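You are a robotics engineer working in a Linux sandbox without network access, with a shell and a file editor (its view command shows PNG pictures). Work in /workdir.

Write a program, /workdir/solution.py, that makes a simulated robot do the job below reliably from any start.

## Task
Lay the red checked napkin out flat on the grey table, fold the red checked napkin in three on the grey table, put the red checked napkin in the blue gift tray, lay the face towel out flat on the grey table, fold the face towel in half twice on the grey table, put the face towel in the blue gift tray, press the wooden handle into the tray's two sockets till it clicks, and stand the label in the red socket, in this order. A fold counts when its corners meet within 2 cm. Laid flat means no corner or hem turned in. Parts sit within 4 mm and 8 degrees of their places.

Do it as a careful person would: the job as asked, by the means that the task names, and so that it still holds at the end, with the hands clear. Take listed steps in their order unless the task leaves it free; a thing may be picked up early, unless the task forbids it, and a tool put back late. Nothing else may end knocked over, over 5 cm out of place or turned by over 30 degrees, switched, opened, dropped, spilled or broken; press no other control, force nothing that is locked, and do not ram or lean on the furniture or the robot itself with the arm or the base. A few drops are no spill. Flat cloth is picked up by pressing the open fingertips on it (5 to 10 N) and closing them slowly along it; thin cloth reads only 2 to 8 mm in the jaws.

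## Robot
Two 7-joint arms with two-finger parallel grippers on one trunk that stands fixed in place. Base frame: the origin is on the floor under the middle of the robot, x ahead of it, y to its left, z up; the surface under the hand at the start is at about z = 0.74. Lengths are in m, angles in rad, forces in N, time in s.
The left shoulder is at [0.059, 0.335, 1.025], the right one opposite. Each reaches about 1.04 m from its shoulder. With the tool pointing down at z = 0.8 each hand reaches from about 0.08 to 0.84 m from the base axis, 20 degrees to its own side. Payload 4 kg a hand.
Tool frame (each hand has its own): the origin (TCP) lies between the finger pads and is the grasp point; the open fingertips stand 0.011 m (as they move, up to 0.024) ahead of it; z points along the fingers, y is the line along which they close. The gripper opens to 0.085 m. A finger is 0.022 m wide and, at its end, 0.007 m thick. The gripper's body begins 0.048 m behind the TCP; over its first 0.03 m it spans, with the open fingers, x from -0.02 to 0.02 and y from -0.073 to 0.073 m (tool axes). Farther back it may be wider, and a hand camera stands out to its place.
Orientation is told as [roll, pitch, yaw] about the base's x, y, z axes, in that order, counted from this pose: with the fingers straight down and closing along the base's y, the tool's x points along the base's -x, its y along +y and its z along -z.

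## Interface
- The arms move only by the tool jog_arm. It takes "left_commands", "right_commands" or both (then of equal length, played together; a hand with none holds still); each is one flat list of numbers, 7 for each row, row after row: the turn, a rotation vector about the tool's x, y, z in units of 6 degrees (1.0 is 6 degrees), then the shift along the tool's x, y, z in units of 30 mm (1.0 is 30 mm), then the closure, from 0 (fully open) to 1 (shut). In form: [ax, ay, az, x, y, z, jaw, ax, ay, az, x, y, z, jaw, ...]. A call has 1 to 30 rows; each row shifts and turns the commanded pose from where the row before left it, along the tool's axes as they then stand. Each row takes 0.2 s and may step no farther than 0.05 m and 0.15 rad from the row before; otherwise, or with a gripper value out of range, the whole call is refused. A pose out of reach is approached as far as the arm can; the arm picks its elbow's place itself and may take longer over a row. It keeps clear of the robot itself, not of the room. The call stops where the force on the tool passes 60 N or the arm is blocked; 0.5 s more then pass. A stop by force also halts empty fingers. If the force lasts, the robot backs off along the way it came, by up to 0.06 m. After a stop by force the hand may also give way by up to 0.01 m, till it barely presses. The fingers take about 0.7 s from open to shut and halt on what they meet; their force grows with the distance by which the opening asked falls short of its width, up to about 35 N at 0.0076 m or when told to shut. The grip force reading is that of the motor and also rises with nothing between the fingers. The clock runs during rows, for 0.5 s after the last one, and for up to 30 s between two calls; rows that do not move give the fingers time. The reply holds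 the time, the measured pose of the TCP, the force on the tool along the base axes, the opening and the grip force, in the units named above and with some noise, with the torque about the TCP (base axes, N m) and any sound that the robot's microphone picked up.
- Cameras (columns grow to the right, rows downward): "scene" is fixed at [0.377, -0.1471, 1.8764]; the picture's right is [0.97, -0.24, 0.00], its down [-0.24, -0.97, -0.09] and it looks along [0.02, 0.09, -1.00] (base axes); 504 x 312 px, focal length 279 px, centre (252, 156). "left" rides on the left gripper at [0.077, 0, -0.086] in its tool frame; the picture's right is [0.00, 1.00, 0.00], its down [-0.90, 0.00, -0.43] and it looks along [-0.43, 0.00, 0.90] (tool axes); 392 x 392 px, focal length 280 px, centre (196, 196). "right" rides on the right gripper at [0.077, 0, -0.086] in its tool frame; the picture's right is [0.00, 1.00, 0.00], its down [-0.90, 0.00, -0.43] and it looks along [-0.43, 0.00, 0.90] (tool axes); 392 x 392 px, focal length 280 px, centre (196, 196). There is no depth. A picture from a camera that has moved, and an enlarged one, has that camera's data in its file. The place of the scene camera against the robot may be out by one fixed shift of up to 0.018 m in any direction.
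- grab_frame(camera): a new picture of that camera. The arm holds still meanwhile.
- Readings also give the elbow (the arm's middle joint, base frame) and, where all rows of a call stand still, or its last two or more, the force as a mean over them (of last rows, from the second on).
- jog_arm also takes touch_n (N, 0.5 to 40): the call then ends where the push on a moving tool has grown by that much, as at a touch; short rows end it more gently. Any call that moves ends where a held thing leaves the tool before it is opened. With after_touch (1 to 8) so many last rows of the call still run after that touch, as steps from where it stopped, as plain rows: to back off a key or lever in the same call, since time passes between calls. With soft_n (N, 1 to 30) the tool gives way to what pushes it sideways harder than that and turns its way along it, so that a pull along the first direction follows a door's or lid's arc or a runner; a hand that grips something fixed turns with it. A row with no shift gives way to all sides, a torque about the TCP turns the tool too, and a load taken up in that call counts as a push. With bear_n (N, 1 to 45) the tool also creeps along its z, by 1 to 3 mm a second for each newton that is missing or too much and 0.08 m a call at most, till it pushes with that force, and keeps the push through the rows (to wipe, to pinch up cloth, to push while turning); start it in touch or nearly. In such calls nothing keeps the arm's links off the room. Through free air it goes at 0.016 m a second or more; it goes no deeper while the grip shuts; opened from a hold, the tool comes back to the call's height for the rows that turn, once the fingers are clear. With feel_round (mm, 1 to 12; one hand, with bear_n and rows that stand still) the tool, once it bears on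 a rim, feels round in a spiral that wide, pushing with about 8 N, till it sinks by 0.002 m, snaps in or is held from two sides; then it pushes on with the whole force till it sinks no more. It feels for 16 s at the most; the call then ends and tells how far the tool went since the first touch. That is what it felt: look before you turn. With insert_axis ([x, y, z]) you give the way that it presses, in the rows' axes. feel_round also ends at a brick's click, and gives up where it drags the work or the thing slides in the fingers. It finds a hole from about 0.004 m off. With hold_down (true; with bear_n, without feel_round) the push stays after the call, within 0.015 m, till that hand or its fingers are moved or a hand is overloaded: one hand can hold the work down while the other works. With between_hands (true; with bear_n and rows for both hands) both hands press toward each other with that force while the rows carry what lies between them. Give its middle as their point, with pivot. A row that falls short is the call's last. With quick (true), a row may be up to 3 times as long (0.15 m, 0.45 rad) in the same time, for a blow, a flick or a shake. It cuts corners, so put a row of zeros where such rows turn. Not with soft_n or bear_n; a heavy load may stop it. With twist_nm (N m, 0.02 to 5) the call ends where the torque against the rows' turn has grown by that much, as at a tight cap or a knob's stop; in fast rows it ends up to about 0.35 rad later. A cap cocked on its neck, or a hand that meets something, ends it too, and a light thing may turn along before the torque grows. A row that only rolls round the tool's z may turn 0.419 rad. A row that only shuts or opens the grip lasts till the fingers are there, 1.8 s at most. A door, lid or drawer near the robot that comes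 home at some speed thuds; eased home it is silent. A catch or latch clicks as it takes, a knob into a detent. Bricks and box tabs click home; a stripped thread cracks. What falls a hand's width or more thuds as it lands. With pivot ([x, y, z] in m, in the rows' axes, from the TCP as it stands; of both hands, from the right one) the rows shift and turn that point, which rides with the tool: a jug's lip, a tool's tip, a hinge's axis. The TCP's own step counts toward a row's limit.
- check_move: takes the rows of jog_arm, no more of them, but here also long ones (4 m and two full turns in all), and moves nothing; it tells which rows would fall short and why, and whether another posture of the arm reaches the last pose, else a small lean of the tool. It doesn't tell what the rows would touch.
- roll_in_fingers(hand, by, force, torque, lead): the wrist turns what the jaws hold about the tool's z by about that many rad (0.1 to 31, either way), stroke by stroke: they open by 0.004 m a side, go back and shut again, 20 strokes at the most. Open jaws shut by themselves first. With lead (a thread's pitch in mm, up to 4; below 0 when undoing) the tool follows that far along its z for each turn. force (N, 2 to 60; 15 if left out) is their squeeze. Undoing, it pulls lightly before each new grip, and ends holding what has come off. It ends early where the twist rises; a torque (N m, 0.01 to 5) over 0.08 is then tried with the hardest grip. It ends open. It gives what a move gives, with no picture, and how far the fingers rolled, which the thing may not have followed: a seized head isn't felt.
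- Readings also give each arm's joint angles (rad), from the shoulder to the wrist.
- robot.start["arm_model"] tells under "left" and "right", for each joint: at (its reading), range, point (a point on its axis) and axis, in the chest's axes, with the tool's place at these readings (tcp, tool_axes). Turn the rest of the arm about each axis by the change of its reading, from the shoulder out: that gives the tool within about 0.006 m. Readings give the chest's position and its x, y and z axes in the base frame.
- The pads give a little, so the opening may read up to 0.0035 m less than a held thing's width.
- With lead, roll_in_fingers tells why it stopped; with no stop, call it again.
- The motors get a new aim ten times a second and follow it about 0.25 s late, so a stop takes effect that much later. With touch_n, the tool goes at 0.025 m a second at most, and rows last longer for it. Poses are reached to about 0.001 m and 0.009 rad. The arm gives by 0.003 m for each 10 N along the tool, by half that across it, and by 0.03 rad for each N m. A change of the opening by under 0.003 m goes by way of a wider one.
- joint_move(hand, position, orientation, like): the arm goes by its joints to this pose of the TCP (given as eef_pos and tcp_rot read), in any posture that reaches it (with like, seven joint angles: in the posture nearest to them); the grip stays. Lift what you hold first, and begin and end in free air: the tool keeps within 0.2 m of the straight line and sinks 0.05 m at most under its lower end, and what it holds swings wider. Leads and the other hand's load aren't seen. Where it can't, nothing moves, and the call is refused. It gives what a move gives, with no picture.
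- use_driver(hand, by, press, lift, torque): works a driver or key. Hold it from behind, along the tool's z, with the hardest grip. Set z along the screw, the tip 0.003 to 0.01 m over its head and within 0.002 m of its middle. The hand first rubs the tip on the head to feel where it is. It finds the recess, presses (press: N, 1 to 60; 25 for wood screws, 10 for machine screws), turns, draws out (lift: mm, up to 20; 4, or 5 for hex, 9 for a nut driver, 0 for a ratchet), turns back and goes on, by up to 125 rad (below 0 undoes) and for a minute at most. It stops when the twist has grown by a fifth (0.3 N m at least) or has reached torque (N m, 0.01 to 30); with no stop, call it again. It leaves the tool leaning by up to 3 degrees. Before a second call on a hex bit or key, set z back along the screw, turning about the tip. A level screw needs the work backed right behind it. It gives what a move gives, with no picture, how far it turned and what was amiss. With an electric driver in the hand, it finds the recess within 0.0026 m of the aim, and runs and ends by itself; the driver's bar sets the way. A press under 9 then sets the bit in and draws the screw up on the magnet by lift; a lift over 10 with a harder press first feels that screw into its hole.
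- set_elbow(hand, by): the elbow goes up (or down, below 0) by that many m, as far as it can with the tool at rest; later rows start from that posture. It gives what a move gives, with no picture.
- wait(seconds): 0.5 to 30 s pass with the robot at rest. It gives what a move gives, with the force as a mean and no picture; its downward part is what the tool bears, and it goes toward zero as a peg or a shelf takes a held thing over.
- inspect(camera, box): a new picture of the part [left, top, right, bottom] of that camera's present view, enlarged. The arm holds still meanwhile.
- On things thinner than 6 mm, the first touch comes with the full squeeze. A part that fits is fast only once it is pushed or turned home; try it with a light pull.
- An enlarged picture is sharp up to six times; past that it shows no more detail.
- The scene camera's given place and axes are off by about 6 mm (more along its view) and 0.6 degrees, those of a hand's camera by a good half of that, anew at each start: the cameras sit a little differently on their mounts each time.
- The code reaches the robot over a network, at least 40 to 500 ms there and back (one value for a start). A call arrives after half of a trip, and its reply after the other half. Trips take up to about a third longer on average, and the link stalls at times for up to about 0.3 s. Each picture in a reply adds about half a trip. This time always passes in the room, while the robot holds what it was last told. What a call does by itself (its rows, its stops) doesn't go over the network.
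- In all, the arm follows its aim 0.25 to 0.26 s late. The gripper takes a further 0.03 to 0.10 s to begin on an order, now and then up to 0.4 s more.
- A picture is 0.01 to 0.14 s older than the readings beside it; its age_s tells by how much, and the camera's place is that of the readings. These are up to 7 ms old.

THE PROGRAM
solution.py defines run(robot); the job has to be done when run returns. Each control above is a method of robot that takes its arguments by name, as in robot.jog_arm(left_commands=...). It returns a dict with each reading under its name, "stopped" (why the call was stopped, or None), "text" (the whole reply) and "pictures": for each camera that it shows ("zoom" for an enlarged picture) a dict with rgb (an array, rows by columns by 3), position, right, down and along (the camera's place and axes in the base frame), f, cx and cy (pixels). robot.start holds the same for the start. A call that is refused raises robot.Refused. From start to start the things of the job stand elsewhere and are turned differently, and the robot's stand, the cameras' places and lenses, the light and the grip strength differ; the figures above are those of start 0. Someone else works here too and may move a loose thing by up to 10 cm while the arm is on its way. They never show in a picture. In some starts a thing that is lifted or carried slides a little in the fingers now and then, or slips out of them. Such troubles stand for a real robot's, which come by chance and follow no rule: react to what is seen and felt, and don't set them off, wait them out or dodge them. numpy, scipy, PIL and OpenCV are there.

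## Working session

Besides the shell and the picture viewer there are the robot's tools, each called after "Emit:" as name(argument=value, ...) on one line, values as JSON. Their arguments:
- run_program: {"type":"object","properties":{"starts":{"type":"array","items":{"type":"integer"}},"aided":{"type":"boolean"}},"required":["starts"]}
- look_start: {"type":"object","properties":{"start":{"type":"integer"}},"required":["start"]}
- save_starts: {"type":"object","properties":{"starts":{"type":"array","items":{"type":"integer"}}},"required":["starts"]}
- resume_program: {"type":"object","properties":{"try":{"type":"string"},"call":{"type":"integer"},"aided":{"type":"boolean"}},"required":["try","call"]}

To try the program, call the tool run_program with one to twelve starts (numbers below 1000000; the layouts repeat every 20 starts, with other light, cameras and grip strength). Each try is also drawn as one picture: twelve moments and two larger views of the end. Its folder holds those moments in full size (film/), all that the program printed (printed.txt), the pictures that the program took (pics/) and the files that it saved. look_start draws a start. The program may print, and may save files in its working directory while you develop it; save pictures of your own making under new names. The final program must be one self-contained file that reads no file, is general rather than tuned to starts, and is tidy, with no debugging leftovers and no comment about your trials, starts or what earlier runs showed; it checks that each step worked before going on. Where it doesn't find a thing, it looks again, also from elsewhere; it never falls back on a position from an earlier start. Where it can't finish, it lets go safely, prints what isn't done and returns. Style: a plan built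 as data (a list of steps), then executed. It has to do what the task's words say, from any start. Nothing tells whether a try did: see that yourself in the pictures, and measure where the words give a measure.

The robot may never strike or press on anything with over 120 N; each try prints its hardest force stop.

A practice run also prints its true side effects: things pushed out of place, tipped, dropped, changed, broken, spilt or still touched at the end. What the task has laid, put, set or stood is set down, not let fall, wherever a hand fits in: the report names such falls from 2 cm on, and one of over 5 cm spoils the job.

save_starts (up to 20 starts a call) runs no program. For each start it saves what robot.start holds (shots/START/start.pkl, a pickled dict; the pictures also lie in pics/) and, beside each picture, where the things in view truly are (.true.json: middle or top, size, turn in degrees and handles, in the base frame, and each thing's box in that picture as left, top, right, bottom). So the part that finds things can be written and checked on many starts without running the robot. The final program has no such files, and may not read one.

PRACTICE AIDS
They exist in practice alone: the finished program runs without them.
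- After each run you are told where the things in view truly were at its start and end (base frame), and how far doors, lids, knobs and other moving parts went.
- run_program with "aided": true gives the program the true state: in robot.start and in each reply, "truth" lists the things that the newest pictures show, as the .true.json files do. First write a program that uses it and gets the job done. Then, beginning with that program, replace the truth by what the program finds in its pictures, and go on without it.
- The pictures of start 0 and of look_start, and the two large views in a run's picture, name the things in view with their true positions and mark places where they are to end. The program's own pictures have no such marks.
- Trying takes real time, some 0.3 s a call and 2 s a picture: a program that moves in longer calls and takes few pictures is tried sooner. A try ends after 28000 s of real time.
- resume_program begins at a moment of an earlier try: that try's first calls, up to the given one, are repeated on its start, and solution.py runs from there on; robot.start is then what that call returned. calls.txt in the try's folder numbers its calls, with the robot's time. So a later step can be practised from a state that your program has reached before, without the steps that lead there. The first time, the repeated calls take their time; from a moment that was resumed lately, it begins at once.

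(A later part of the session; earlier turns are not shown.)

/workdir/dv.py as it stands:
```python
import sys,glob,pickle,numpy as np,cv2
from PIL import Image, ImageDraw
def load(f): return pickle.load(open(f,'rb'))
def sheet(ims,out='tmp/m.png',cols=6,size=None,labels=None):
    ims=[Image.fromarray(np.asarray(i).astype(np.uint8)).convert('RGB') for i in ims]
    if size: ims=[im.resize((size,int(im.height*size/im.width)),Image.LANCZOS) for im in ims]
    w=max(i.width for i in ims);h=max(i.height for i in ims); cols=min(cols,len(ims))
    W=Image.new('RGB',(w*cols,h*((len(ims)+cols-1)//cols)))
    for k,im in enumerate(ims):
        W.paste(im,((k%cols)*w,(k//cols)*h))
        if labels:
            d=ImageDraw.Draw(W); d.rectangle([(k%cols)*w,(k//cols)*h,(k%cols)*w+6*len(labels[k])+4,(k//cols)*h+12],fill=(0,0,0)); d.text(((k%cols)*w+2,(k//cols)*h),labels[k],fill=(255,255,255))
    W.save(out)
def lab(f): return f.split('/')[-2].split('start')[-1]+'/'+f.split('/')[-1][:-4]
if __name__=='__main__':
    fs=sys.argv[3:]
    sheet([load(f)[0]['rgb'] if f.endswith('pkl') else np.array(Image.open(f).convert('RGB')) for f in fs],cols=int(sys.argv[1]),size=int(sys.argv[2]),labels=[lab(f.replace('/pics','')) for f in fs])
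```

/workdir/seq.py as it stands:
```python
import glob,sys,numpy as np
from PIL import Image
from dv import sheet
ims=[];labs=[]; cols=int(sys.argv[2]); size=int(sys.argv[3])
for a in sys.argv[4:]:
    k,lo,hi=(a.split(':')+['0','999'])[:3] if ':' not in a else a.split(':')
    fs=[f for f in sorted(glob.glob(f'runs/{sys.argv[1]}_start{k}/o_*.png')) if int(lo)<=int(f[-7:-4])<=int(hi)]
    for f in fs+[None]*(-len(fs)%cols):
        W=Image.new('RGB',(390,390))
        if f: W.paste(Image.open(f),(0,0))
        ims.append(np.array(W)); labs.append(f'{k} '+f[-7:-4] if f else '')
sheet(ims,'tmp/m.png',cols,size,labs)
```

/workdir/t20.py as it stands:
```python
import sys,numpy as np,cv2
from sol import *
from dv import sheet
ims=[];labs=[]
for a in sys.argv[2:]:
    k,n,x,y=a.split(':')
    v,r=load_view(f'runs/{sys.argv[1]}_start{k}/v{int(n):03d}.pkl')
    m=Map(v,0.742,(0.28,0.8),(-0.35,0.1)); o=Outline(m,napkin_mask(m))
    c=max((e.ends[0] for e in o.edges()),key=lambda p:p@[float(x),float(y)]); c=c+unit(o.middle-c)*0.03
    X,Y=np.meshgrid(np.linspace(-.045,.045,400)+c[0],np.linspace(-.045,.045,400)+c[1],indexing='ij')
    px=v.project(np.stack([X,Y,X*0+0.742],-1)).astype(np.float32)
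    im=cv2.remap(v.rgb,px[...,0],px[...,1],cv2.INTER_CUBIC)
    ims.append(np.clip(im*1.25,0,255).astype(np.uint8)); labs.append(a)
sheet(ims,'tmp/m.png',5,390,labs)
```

```bash
cd /workdir; python3 t20.py 023 4:23:1:-1 4:25:1:-1 4:27:1:-1 4:32:1:-1 4:36:-1:-1 9:24:1:-1 9:26:1:-1 9:32:1:-1 9:24:-1:-1 9:26:-1:-1 5:23:1:-1 5:28:1:-1 5:32:1:-1 5:34:-1:-1 5:38:-1:-1 5:23:-1:1 5:25:-1:1 5:25:-1:-1 5:30:-1:-1 5:38:-1:1; grep -h " t [0-9.]* " runs/015_start11/log.txt | tail -1 | cut -c1-50;  grep -h " t [0-9.]* " runs/016_start1/log.txt | tail -1 | cut -c1-50; for k in 0 1 2; do grep -h " t [0-9.]* " runs/020_start$k/log.txt | tail -1 | cut -c1-50; done;  for k in 0 1 2 3 4 5 6 7 8 9 10 11; do grep -h " t [0-9.]* " runs/023_start$k/log.txt | tail -1 | cut -c1-35; done
```

```text
  569 slid right t 146.7 p [0.425, -0.275, 0.767, 
   63 look right t 42.6 p [0.467, -0.415, 1.1, 0.0
   59 look right t 41.6 p [0.468, -0.415, 1.101, -
   63 look right t 43.2 p [0.467, -0.416, 1.1, 0.0
 2860 down right t 685.0 p [0.538, 
 2243 down right t 568.6 p [0.381, 
 2579 rubbed right t 564.8 p [0.494
 3038 down right t 631.9 p [0.534, 
 2611 slid right t 559.3 p [0.352, 
 2666 lifted left t 625.1 p [0.484,
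 2773 down right t 550.2 p [0.383, 
 2320 down right t 554.1 p [0.645, 
 3039 down right t 571.0 p [0.649, 
 2791 down right t 617.4 p [0.382, 
 2592 down right t 556.6 p [0.383, 
 2913 down right t 606.2 p [0.356, 
```

View /workdir/tmp/m.png

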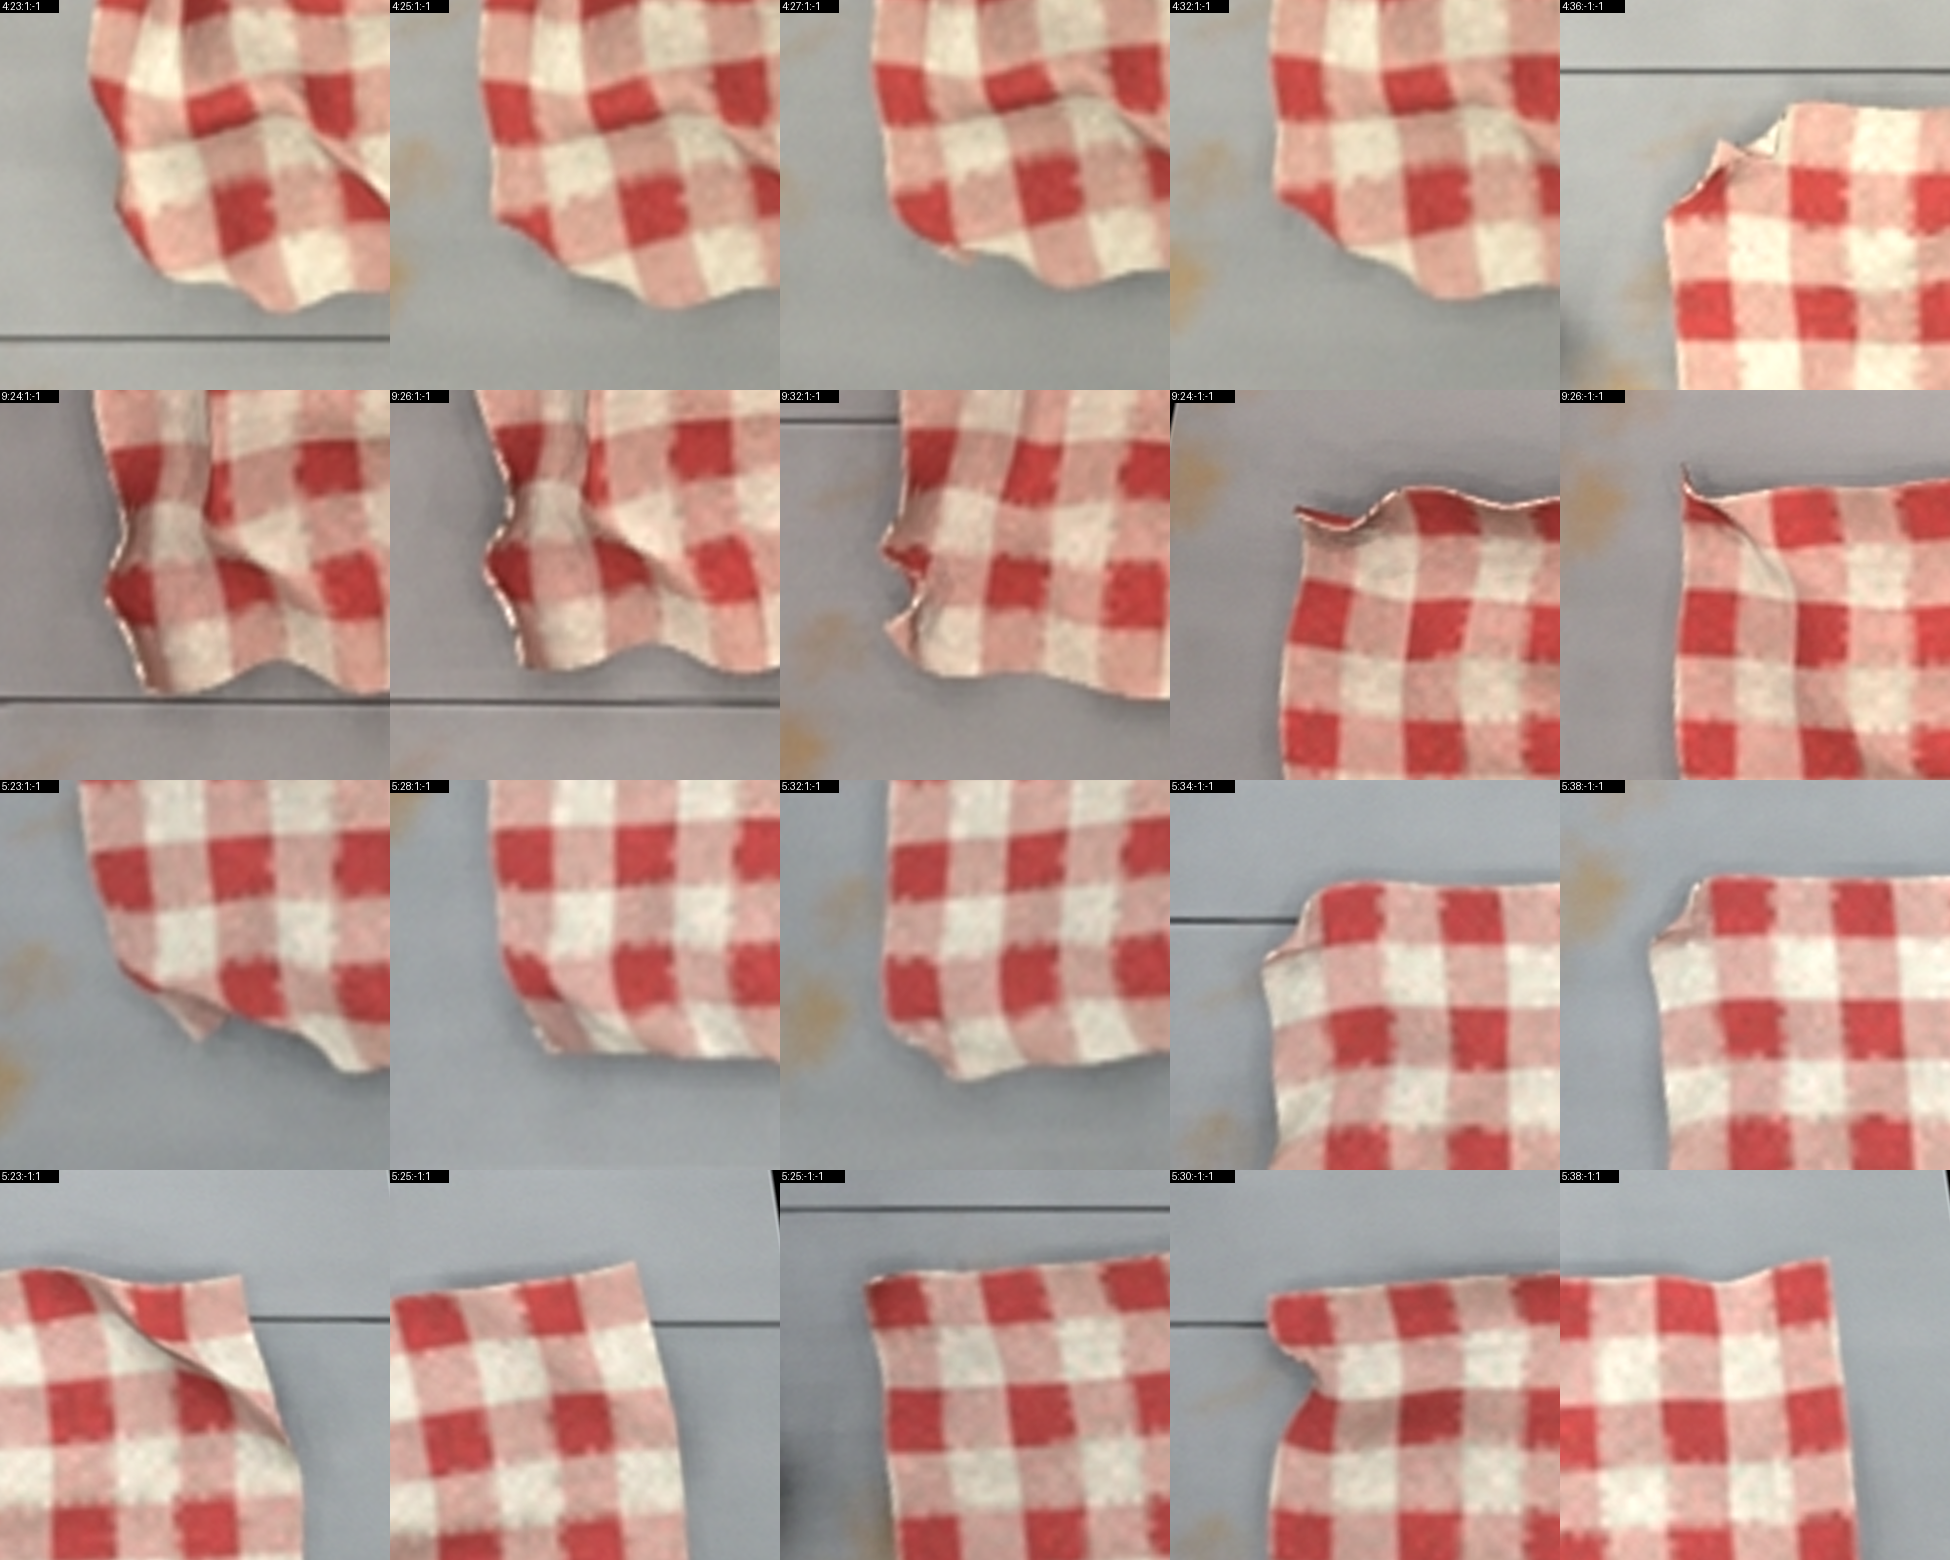

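```bash
cd /workdir; cat lv.py; python3 lv.py 023 5 390 2:18,19,21 3:26,27,29,30 5:42,43,45 9:36,37,39,40 11:31,32,34,35 3:49,50
```

```text
import sys,pickle,numpy as np
from dv import sheet
run,cols,size=sys.argv[1],int(sys.argv[2]),int(sys.argv[3]); ims=[];labs=[]
for a in sys.argv[4:]:
    k,ns=a.split(':')
    for n in ns.split(','):
        ims.append(pickle.load(open(f'runs/{run}_start{k}/v{int(n):03d}.pkl','rb'))[0]['rgb']); labs.append(f'{k}/{n}')
sheet(ims,cols=cols,size=size,labels=labs)
```

View /workdir/tmp/m.png

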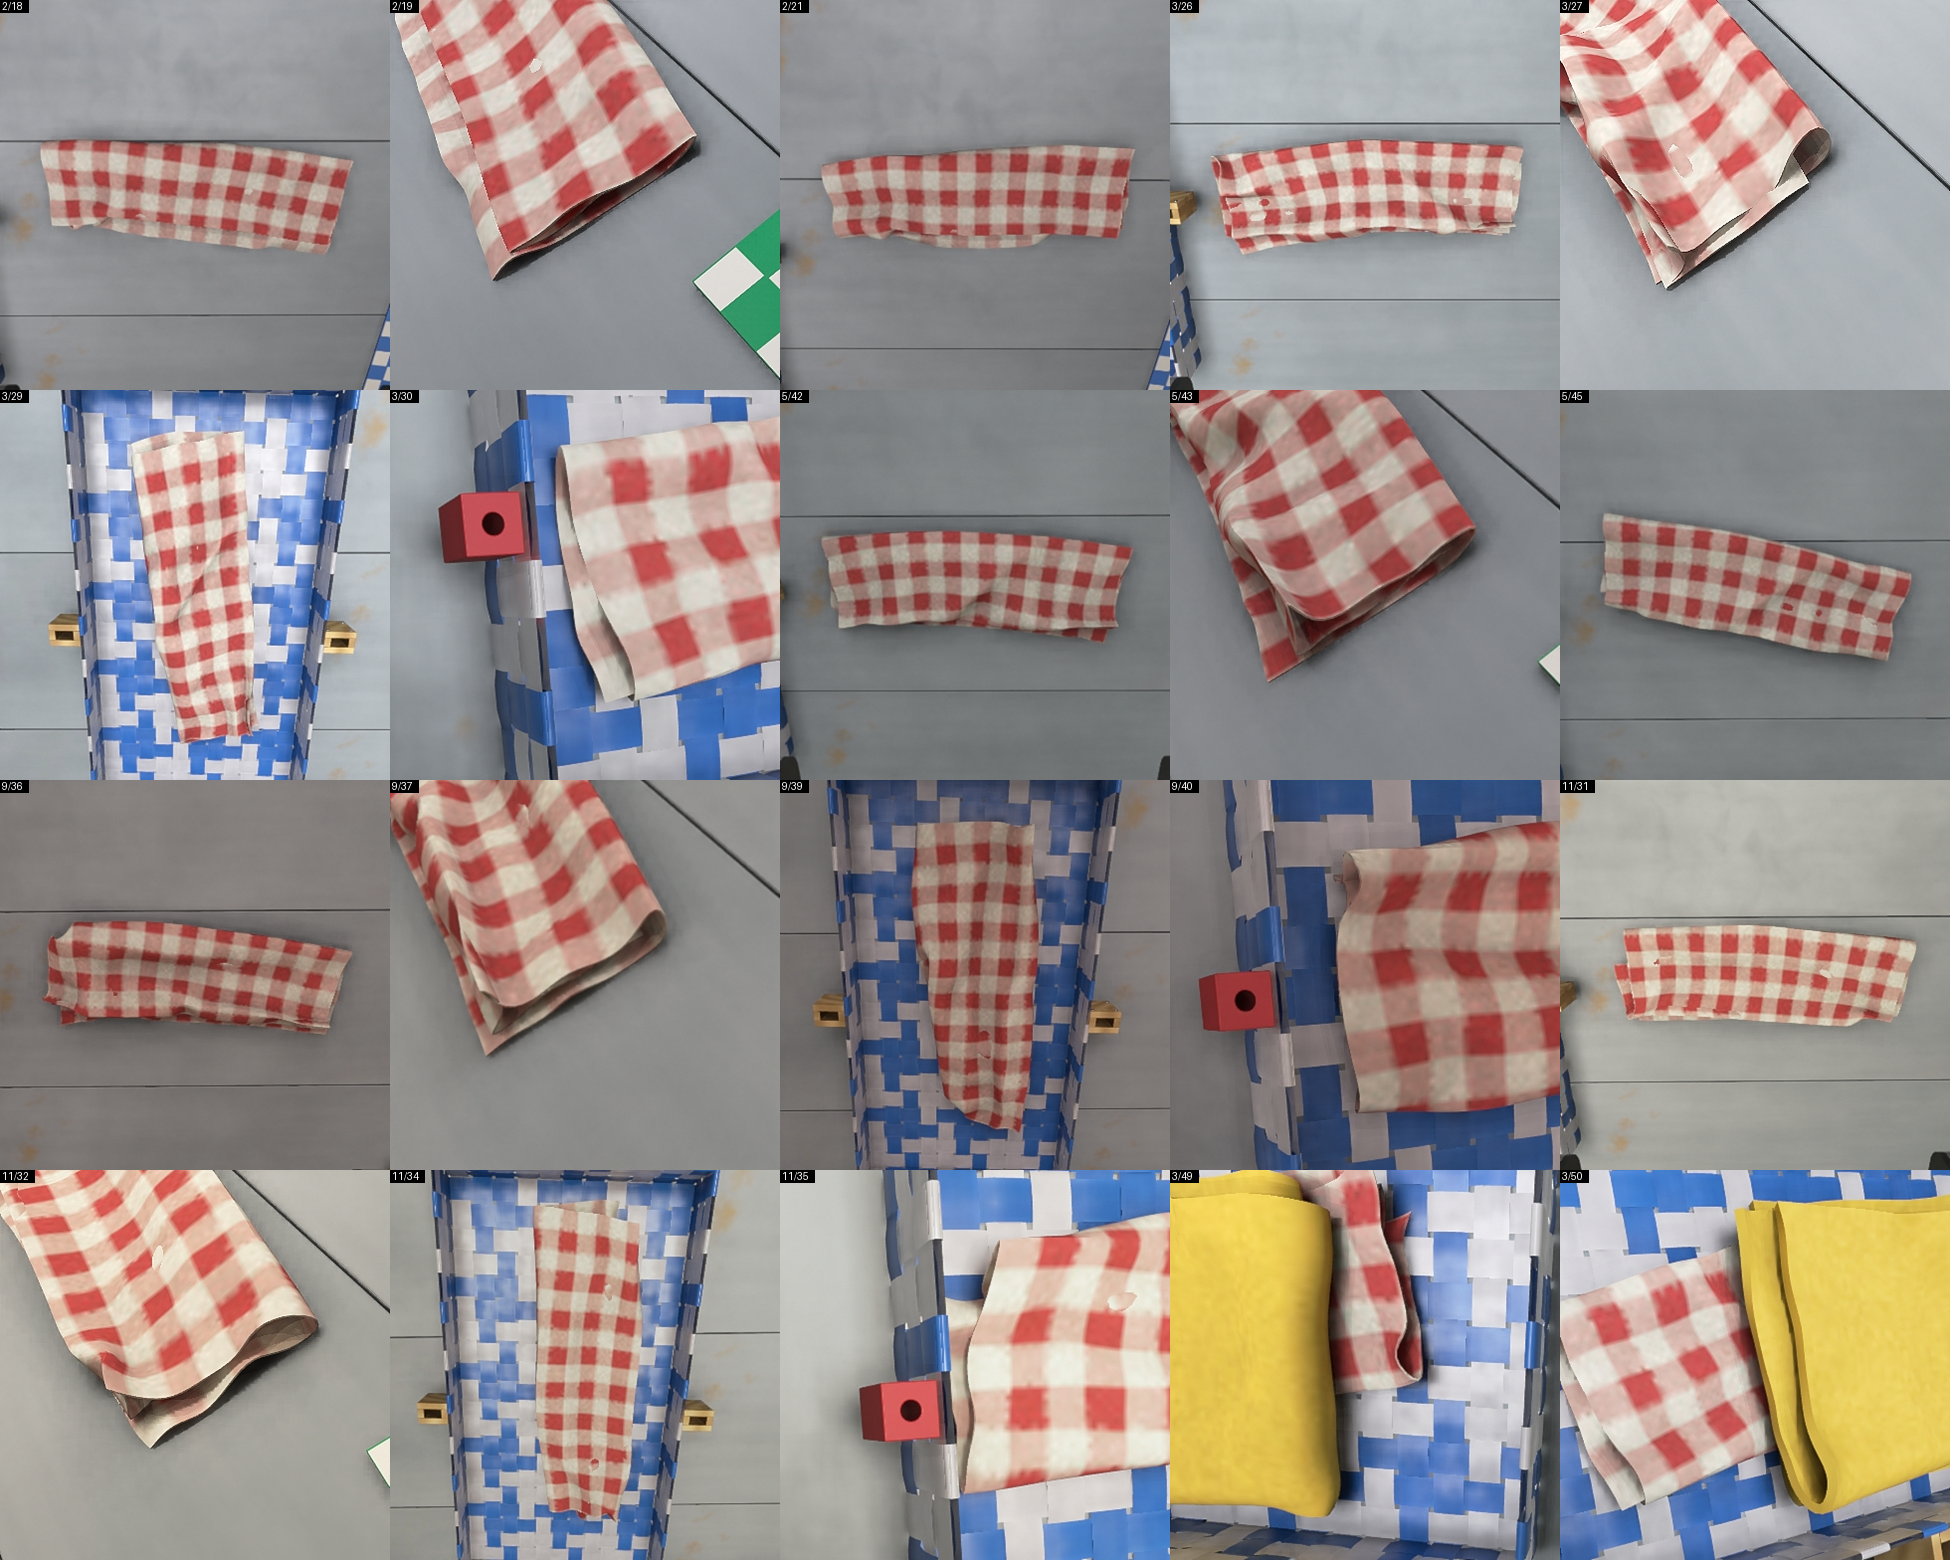

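```bash
cd /workdir; cat > stat4.py <<'EOF'
import pickle,numpy as np
R=pickle.load(open('tmp/rounds.pkl','rb'))
def show(name,S):
    if S: print('%-34s n=%2d before %.2f after %.2f '%(name,len(S),np.mean([r['a'] for r in S]),np.mean([r['b'] for r in S])),' '.join('P%d %.2f'%(n+1,np.mean([r['togo'] is not None and r['togo']<=n for r in S])) for n in range(5)))
ok=[r for r in R if r['held'] and min(r['held'])>0.0007 and r['a']<0.47]
for lo,hi in ((0,.22),(.22,.3),(.3,.47)):
    show(f'one area {lo}-{hi}',[r for r in ok if len(r['P'])==1 and lo<=r['a']<hi])
for lo,hi in ((-2,-0.5),(-.5,0.3),(0.3,0.6),(0.6,2)):
    show(f'one trust {lo}-{hi}',[r for r in ok if len(r['P'])==1 and lo<=r['trust']<hi])
for runs in (('017','019','021'),('023',)):
  for lo,hi in ((0,0.12),(0.12,0.2),(0.2,0.3),(0.3,2)):
    for a,b in ((0,.17),(.17,.5)):
        show(f'{runs[0]} two worth {lo}-{hi} span {a}-{b}',[r for r in ok if r['run'] in runs and len(r['P'])==2 and lo<=r['worth']<hi and a<=np.linalg.norm(r['P'][0]-r['P'][1])<b])
EOF
python3 stat4.py; python3 seq.py 023 8 250 9:0:20 5:0:19 11:0:20 10:0:13 3:0:14
```

```text
one area 0-0.22                    n=35 before 0.20 after 0.29  P1 0.00 P2 0.03 P3 0.17 P4 0.23 P5 0.34
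one area 0.22-0.3                  n=36 before 0.26 after 0.32  P1 0.00 P2 0.00 P3 0.08 P4 0.28 P5 0.39
one area 0.3-0.47                  n=34 before 0.36 after 0.38  P1 0.00 P2 0.06 P3 0.21 P4 0.32 P5 0.38
one trust -2--0.5                  n=44 before 0.28 after 0.35  P1 0.00 P2 0.07 P3 0.20 P4 0.36 P5 0.45
one trust -0.5-0.3                 n=15 before 0.23 after 0.27  P1 0.00 P2 0.00 P3 0.07 P4 0.13 P5 0.20
one trust 0.3-0.6                  n=26 before 0.25 after 0.31  P1 0.00 P2 0.00 P3 0.15 P4 0.23 P5 0.35
one trust 0.6-2                    n=20 before 0.30 after 0.35  P1 0.00 P2 0.00 P3 0.10 P4 0.25 P5 0.35
017 two worth 0-0.12 span 0-0.17   n= 2 before 0.43 after 0.47  P1 0.00 P2 0.00 P3 0.50 P4 0.50 P5 0.50
017 two worth 0-0.12 span 0.17-0.5 n= 3 before 0.44 after 0.40  P1 0.00 P2 0.33 P3 0.33 P4 0.33 P5 0.33
017 two worth 0.12-0.2 span 0-0.17 n= 9 before 0.38 after 0.51  P1 0.11 P2 0.22 P3 0.33 P4 0.33 P5 0.44
017 two worth 0.12-0.2 span 0.17-0.5 n= 1 before 0.40 after 0.87  P1 1.00 P2 1.00 P3 1.00 P4 1.00 P5 1.00
017 two worth 0.2-0.3 span 0-0.17  n= 4 before 0.33 after 0.46  P1 0.00 P2 0.00 P3 0.50 P4 0.50 P5 0.50
017 two worth 0.2-0.3 span 0.17-0.5 n= 2 before 0.36 after 0.51  P1 0.00 P2 0.50 P3 0.50 P4 0.50 P5 1.00
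017 two worth 0.3-2 span 0-0.17    n= 5 before 0.37 after 0.65  P1 0.00 P2 0.40 P3 0.40 P4 0.40 P5 0.60
017 two worth 0.3-2 span 0.17-0.5  n= 6 before 0.37 after 0.65  P1 0.50 P2 0.83 P3 0.83 P4 0.83 P5 1.00
023 two worth 0.12-0.2 span 0-0.17 n= 3 before 0.28 after 0.39  P1 0.00 P2 0.00 P3 0.00 P4 0.33 P5 0.33
023 two worth 0.12-0.2 span 0.17-0.5 n= 3 before 0.41 after 0.38  P1 0.00 P2 0.00 P3 0.33 P4 0.33 P5 0.33
023 two worth 0.2-0.3 span 0-0.17  n= 1 before 0.29 after 0.47  P1 0.00 P2 1.00 P3 1.00 P4 1.00 P5 1.00
023 two worth 0.2-0.3 span 0.17-0.5 n=30 before 0.32 after 0.34  P1 0.00 P2 0.07 P3 0.17 P4 0.23 P5 0.37
023 two worth 0.3-2 span 0-0.17    n= 6 before 0.39 after 0.58  P1 0.00 P2 0.50 P3 0.67 P4 0.67 P5 0.67
023 two worth 0.3-2 span 0.17-0.5  n= 6 before 0.34 after 0.44  P1 0.17 P2 0.33 P3 0.50 P4 1.00 P5 1.00
```

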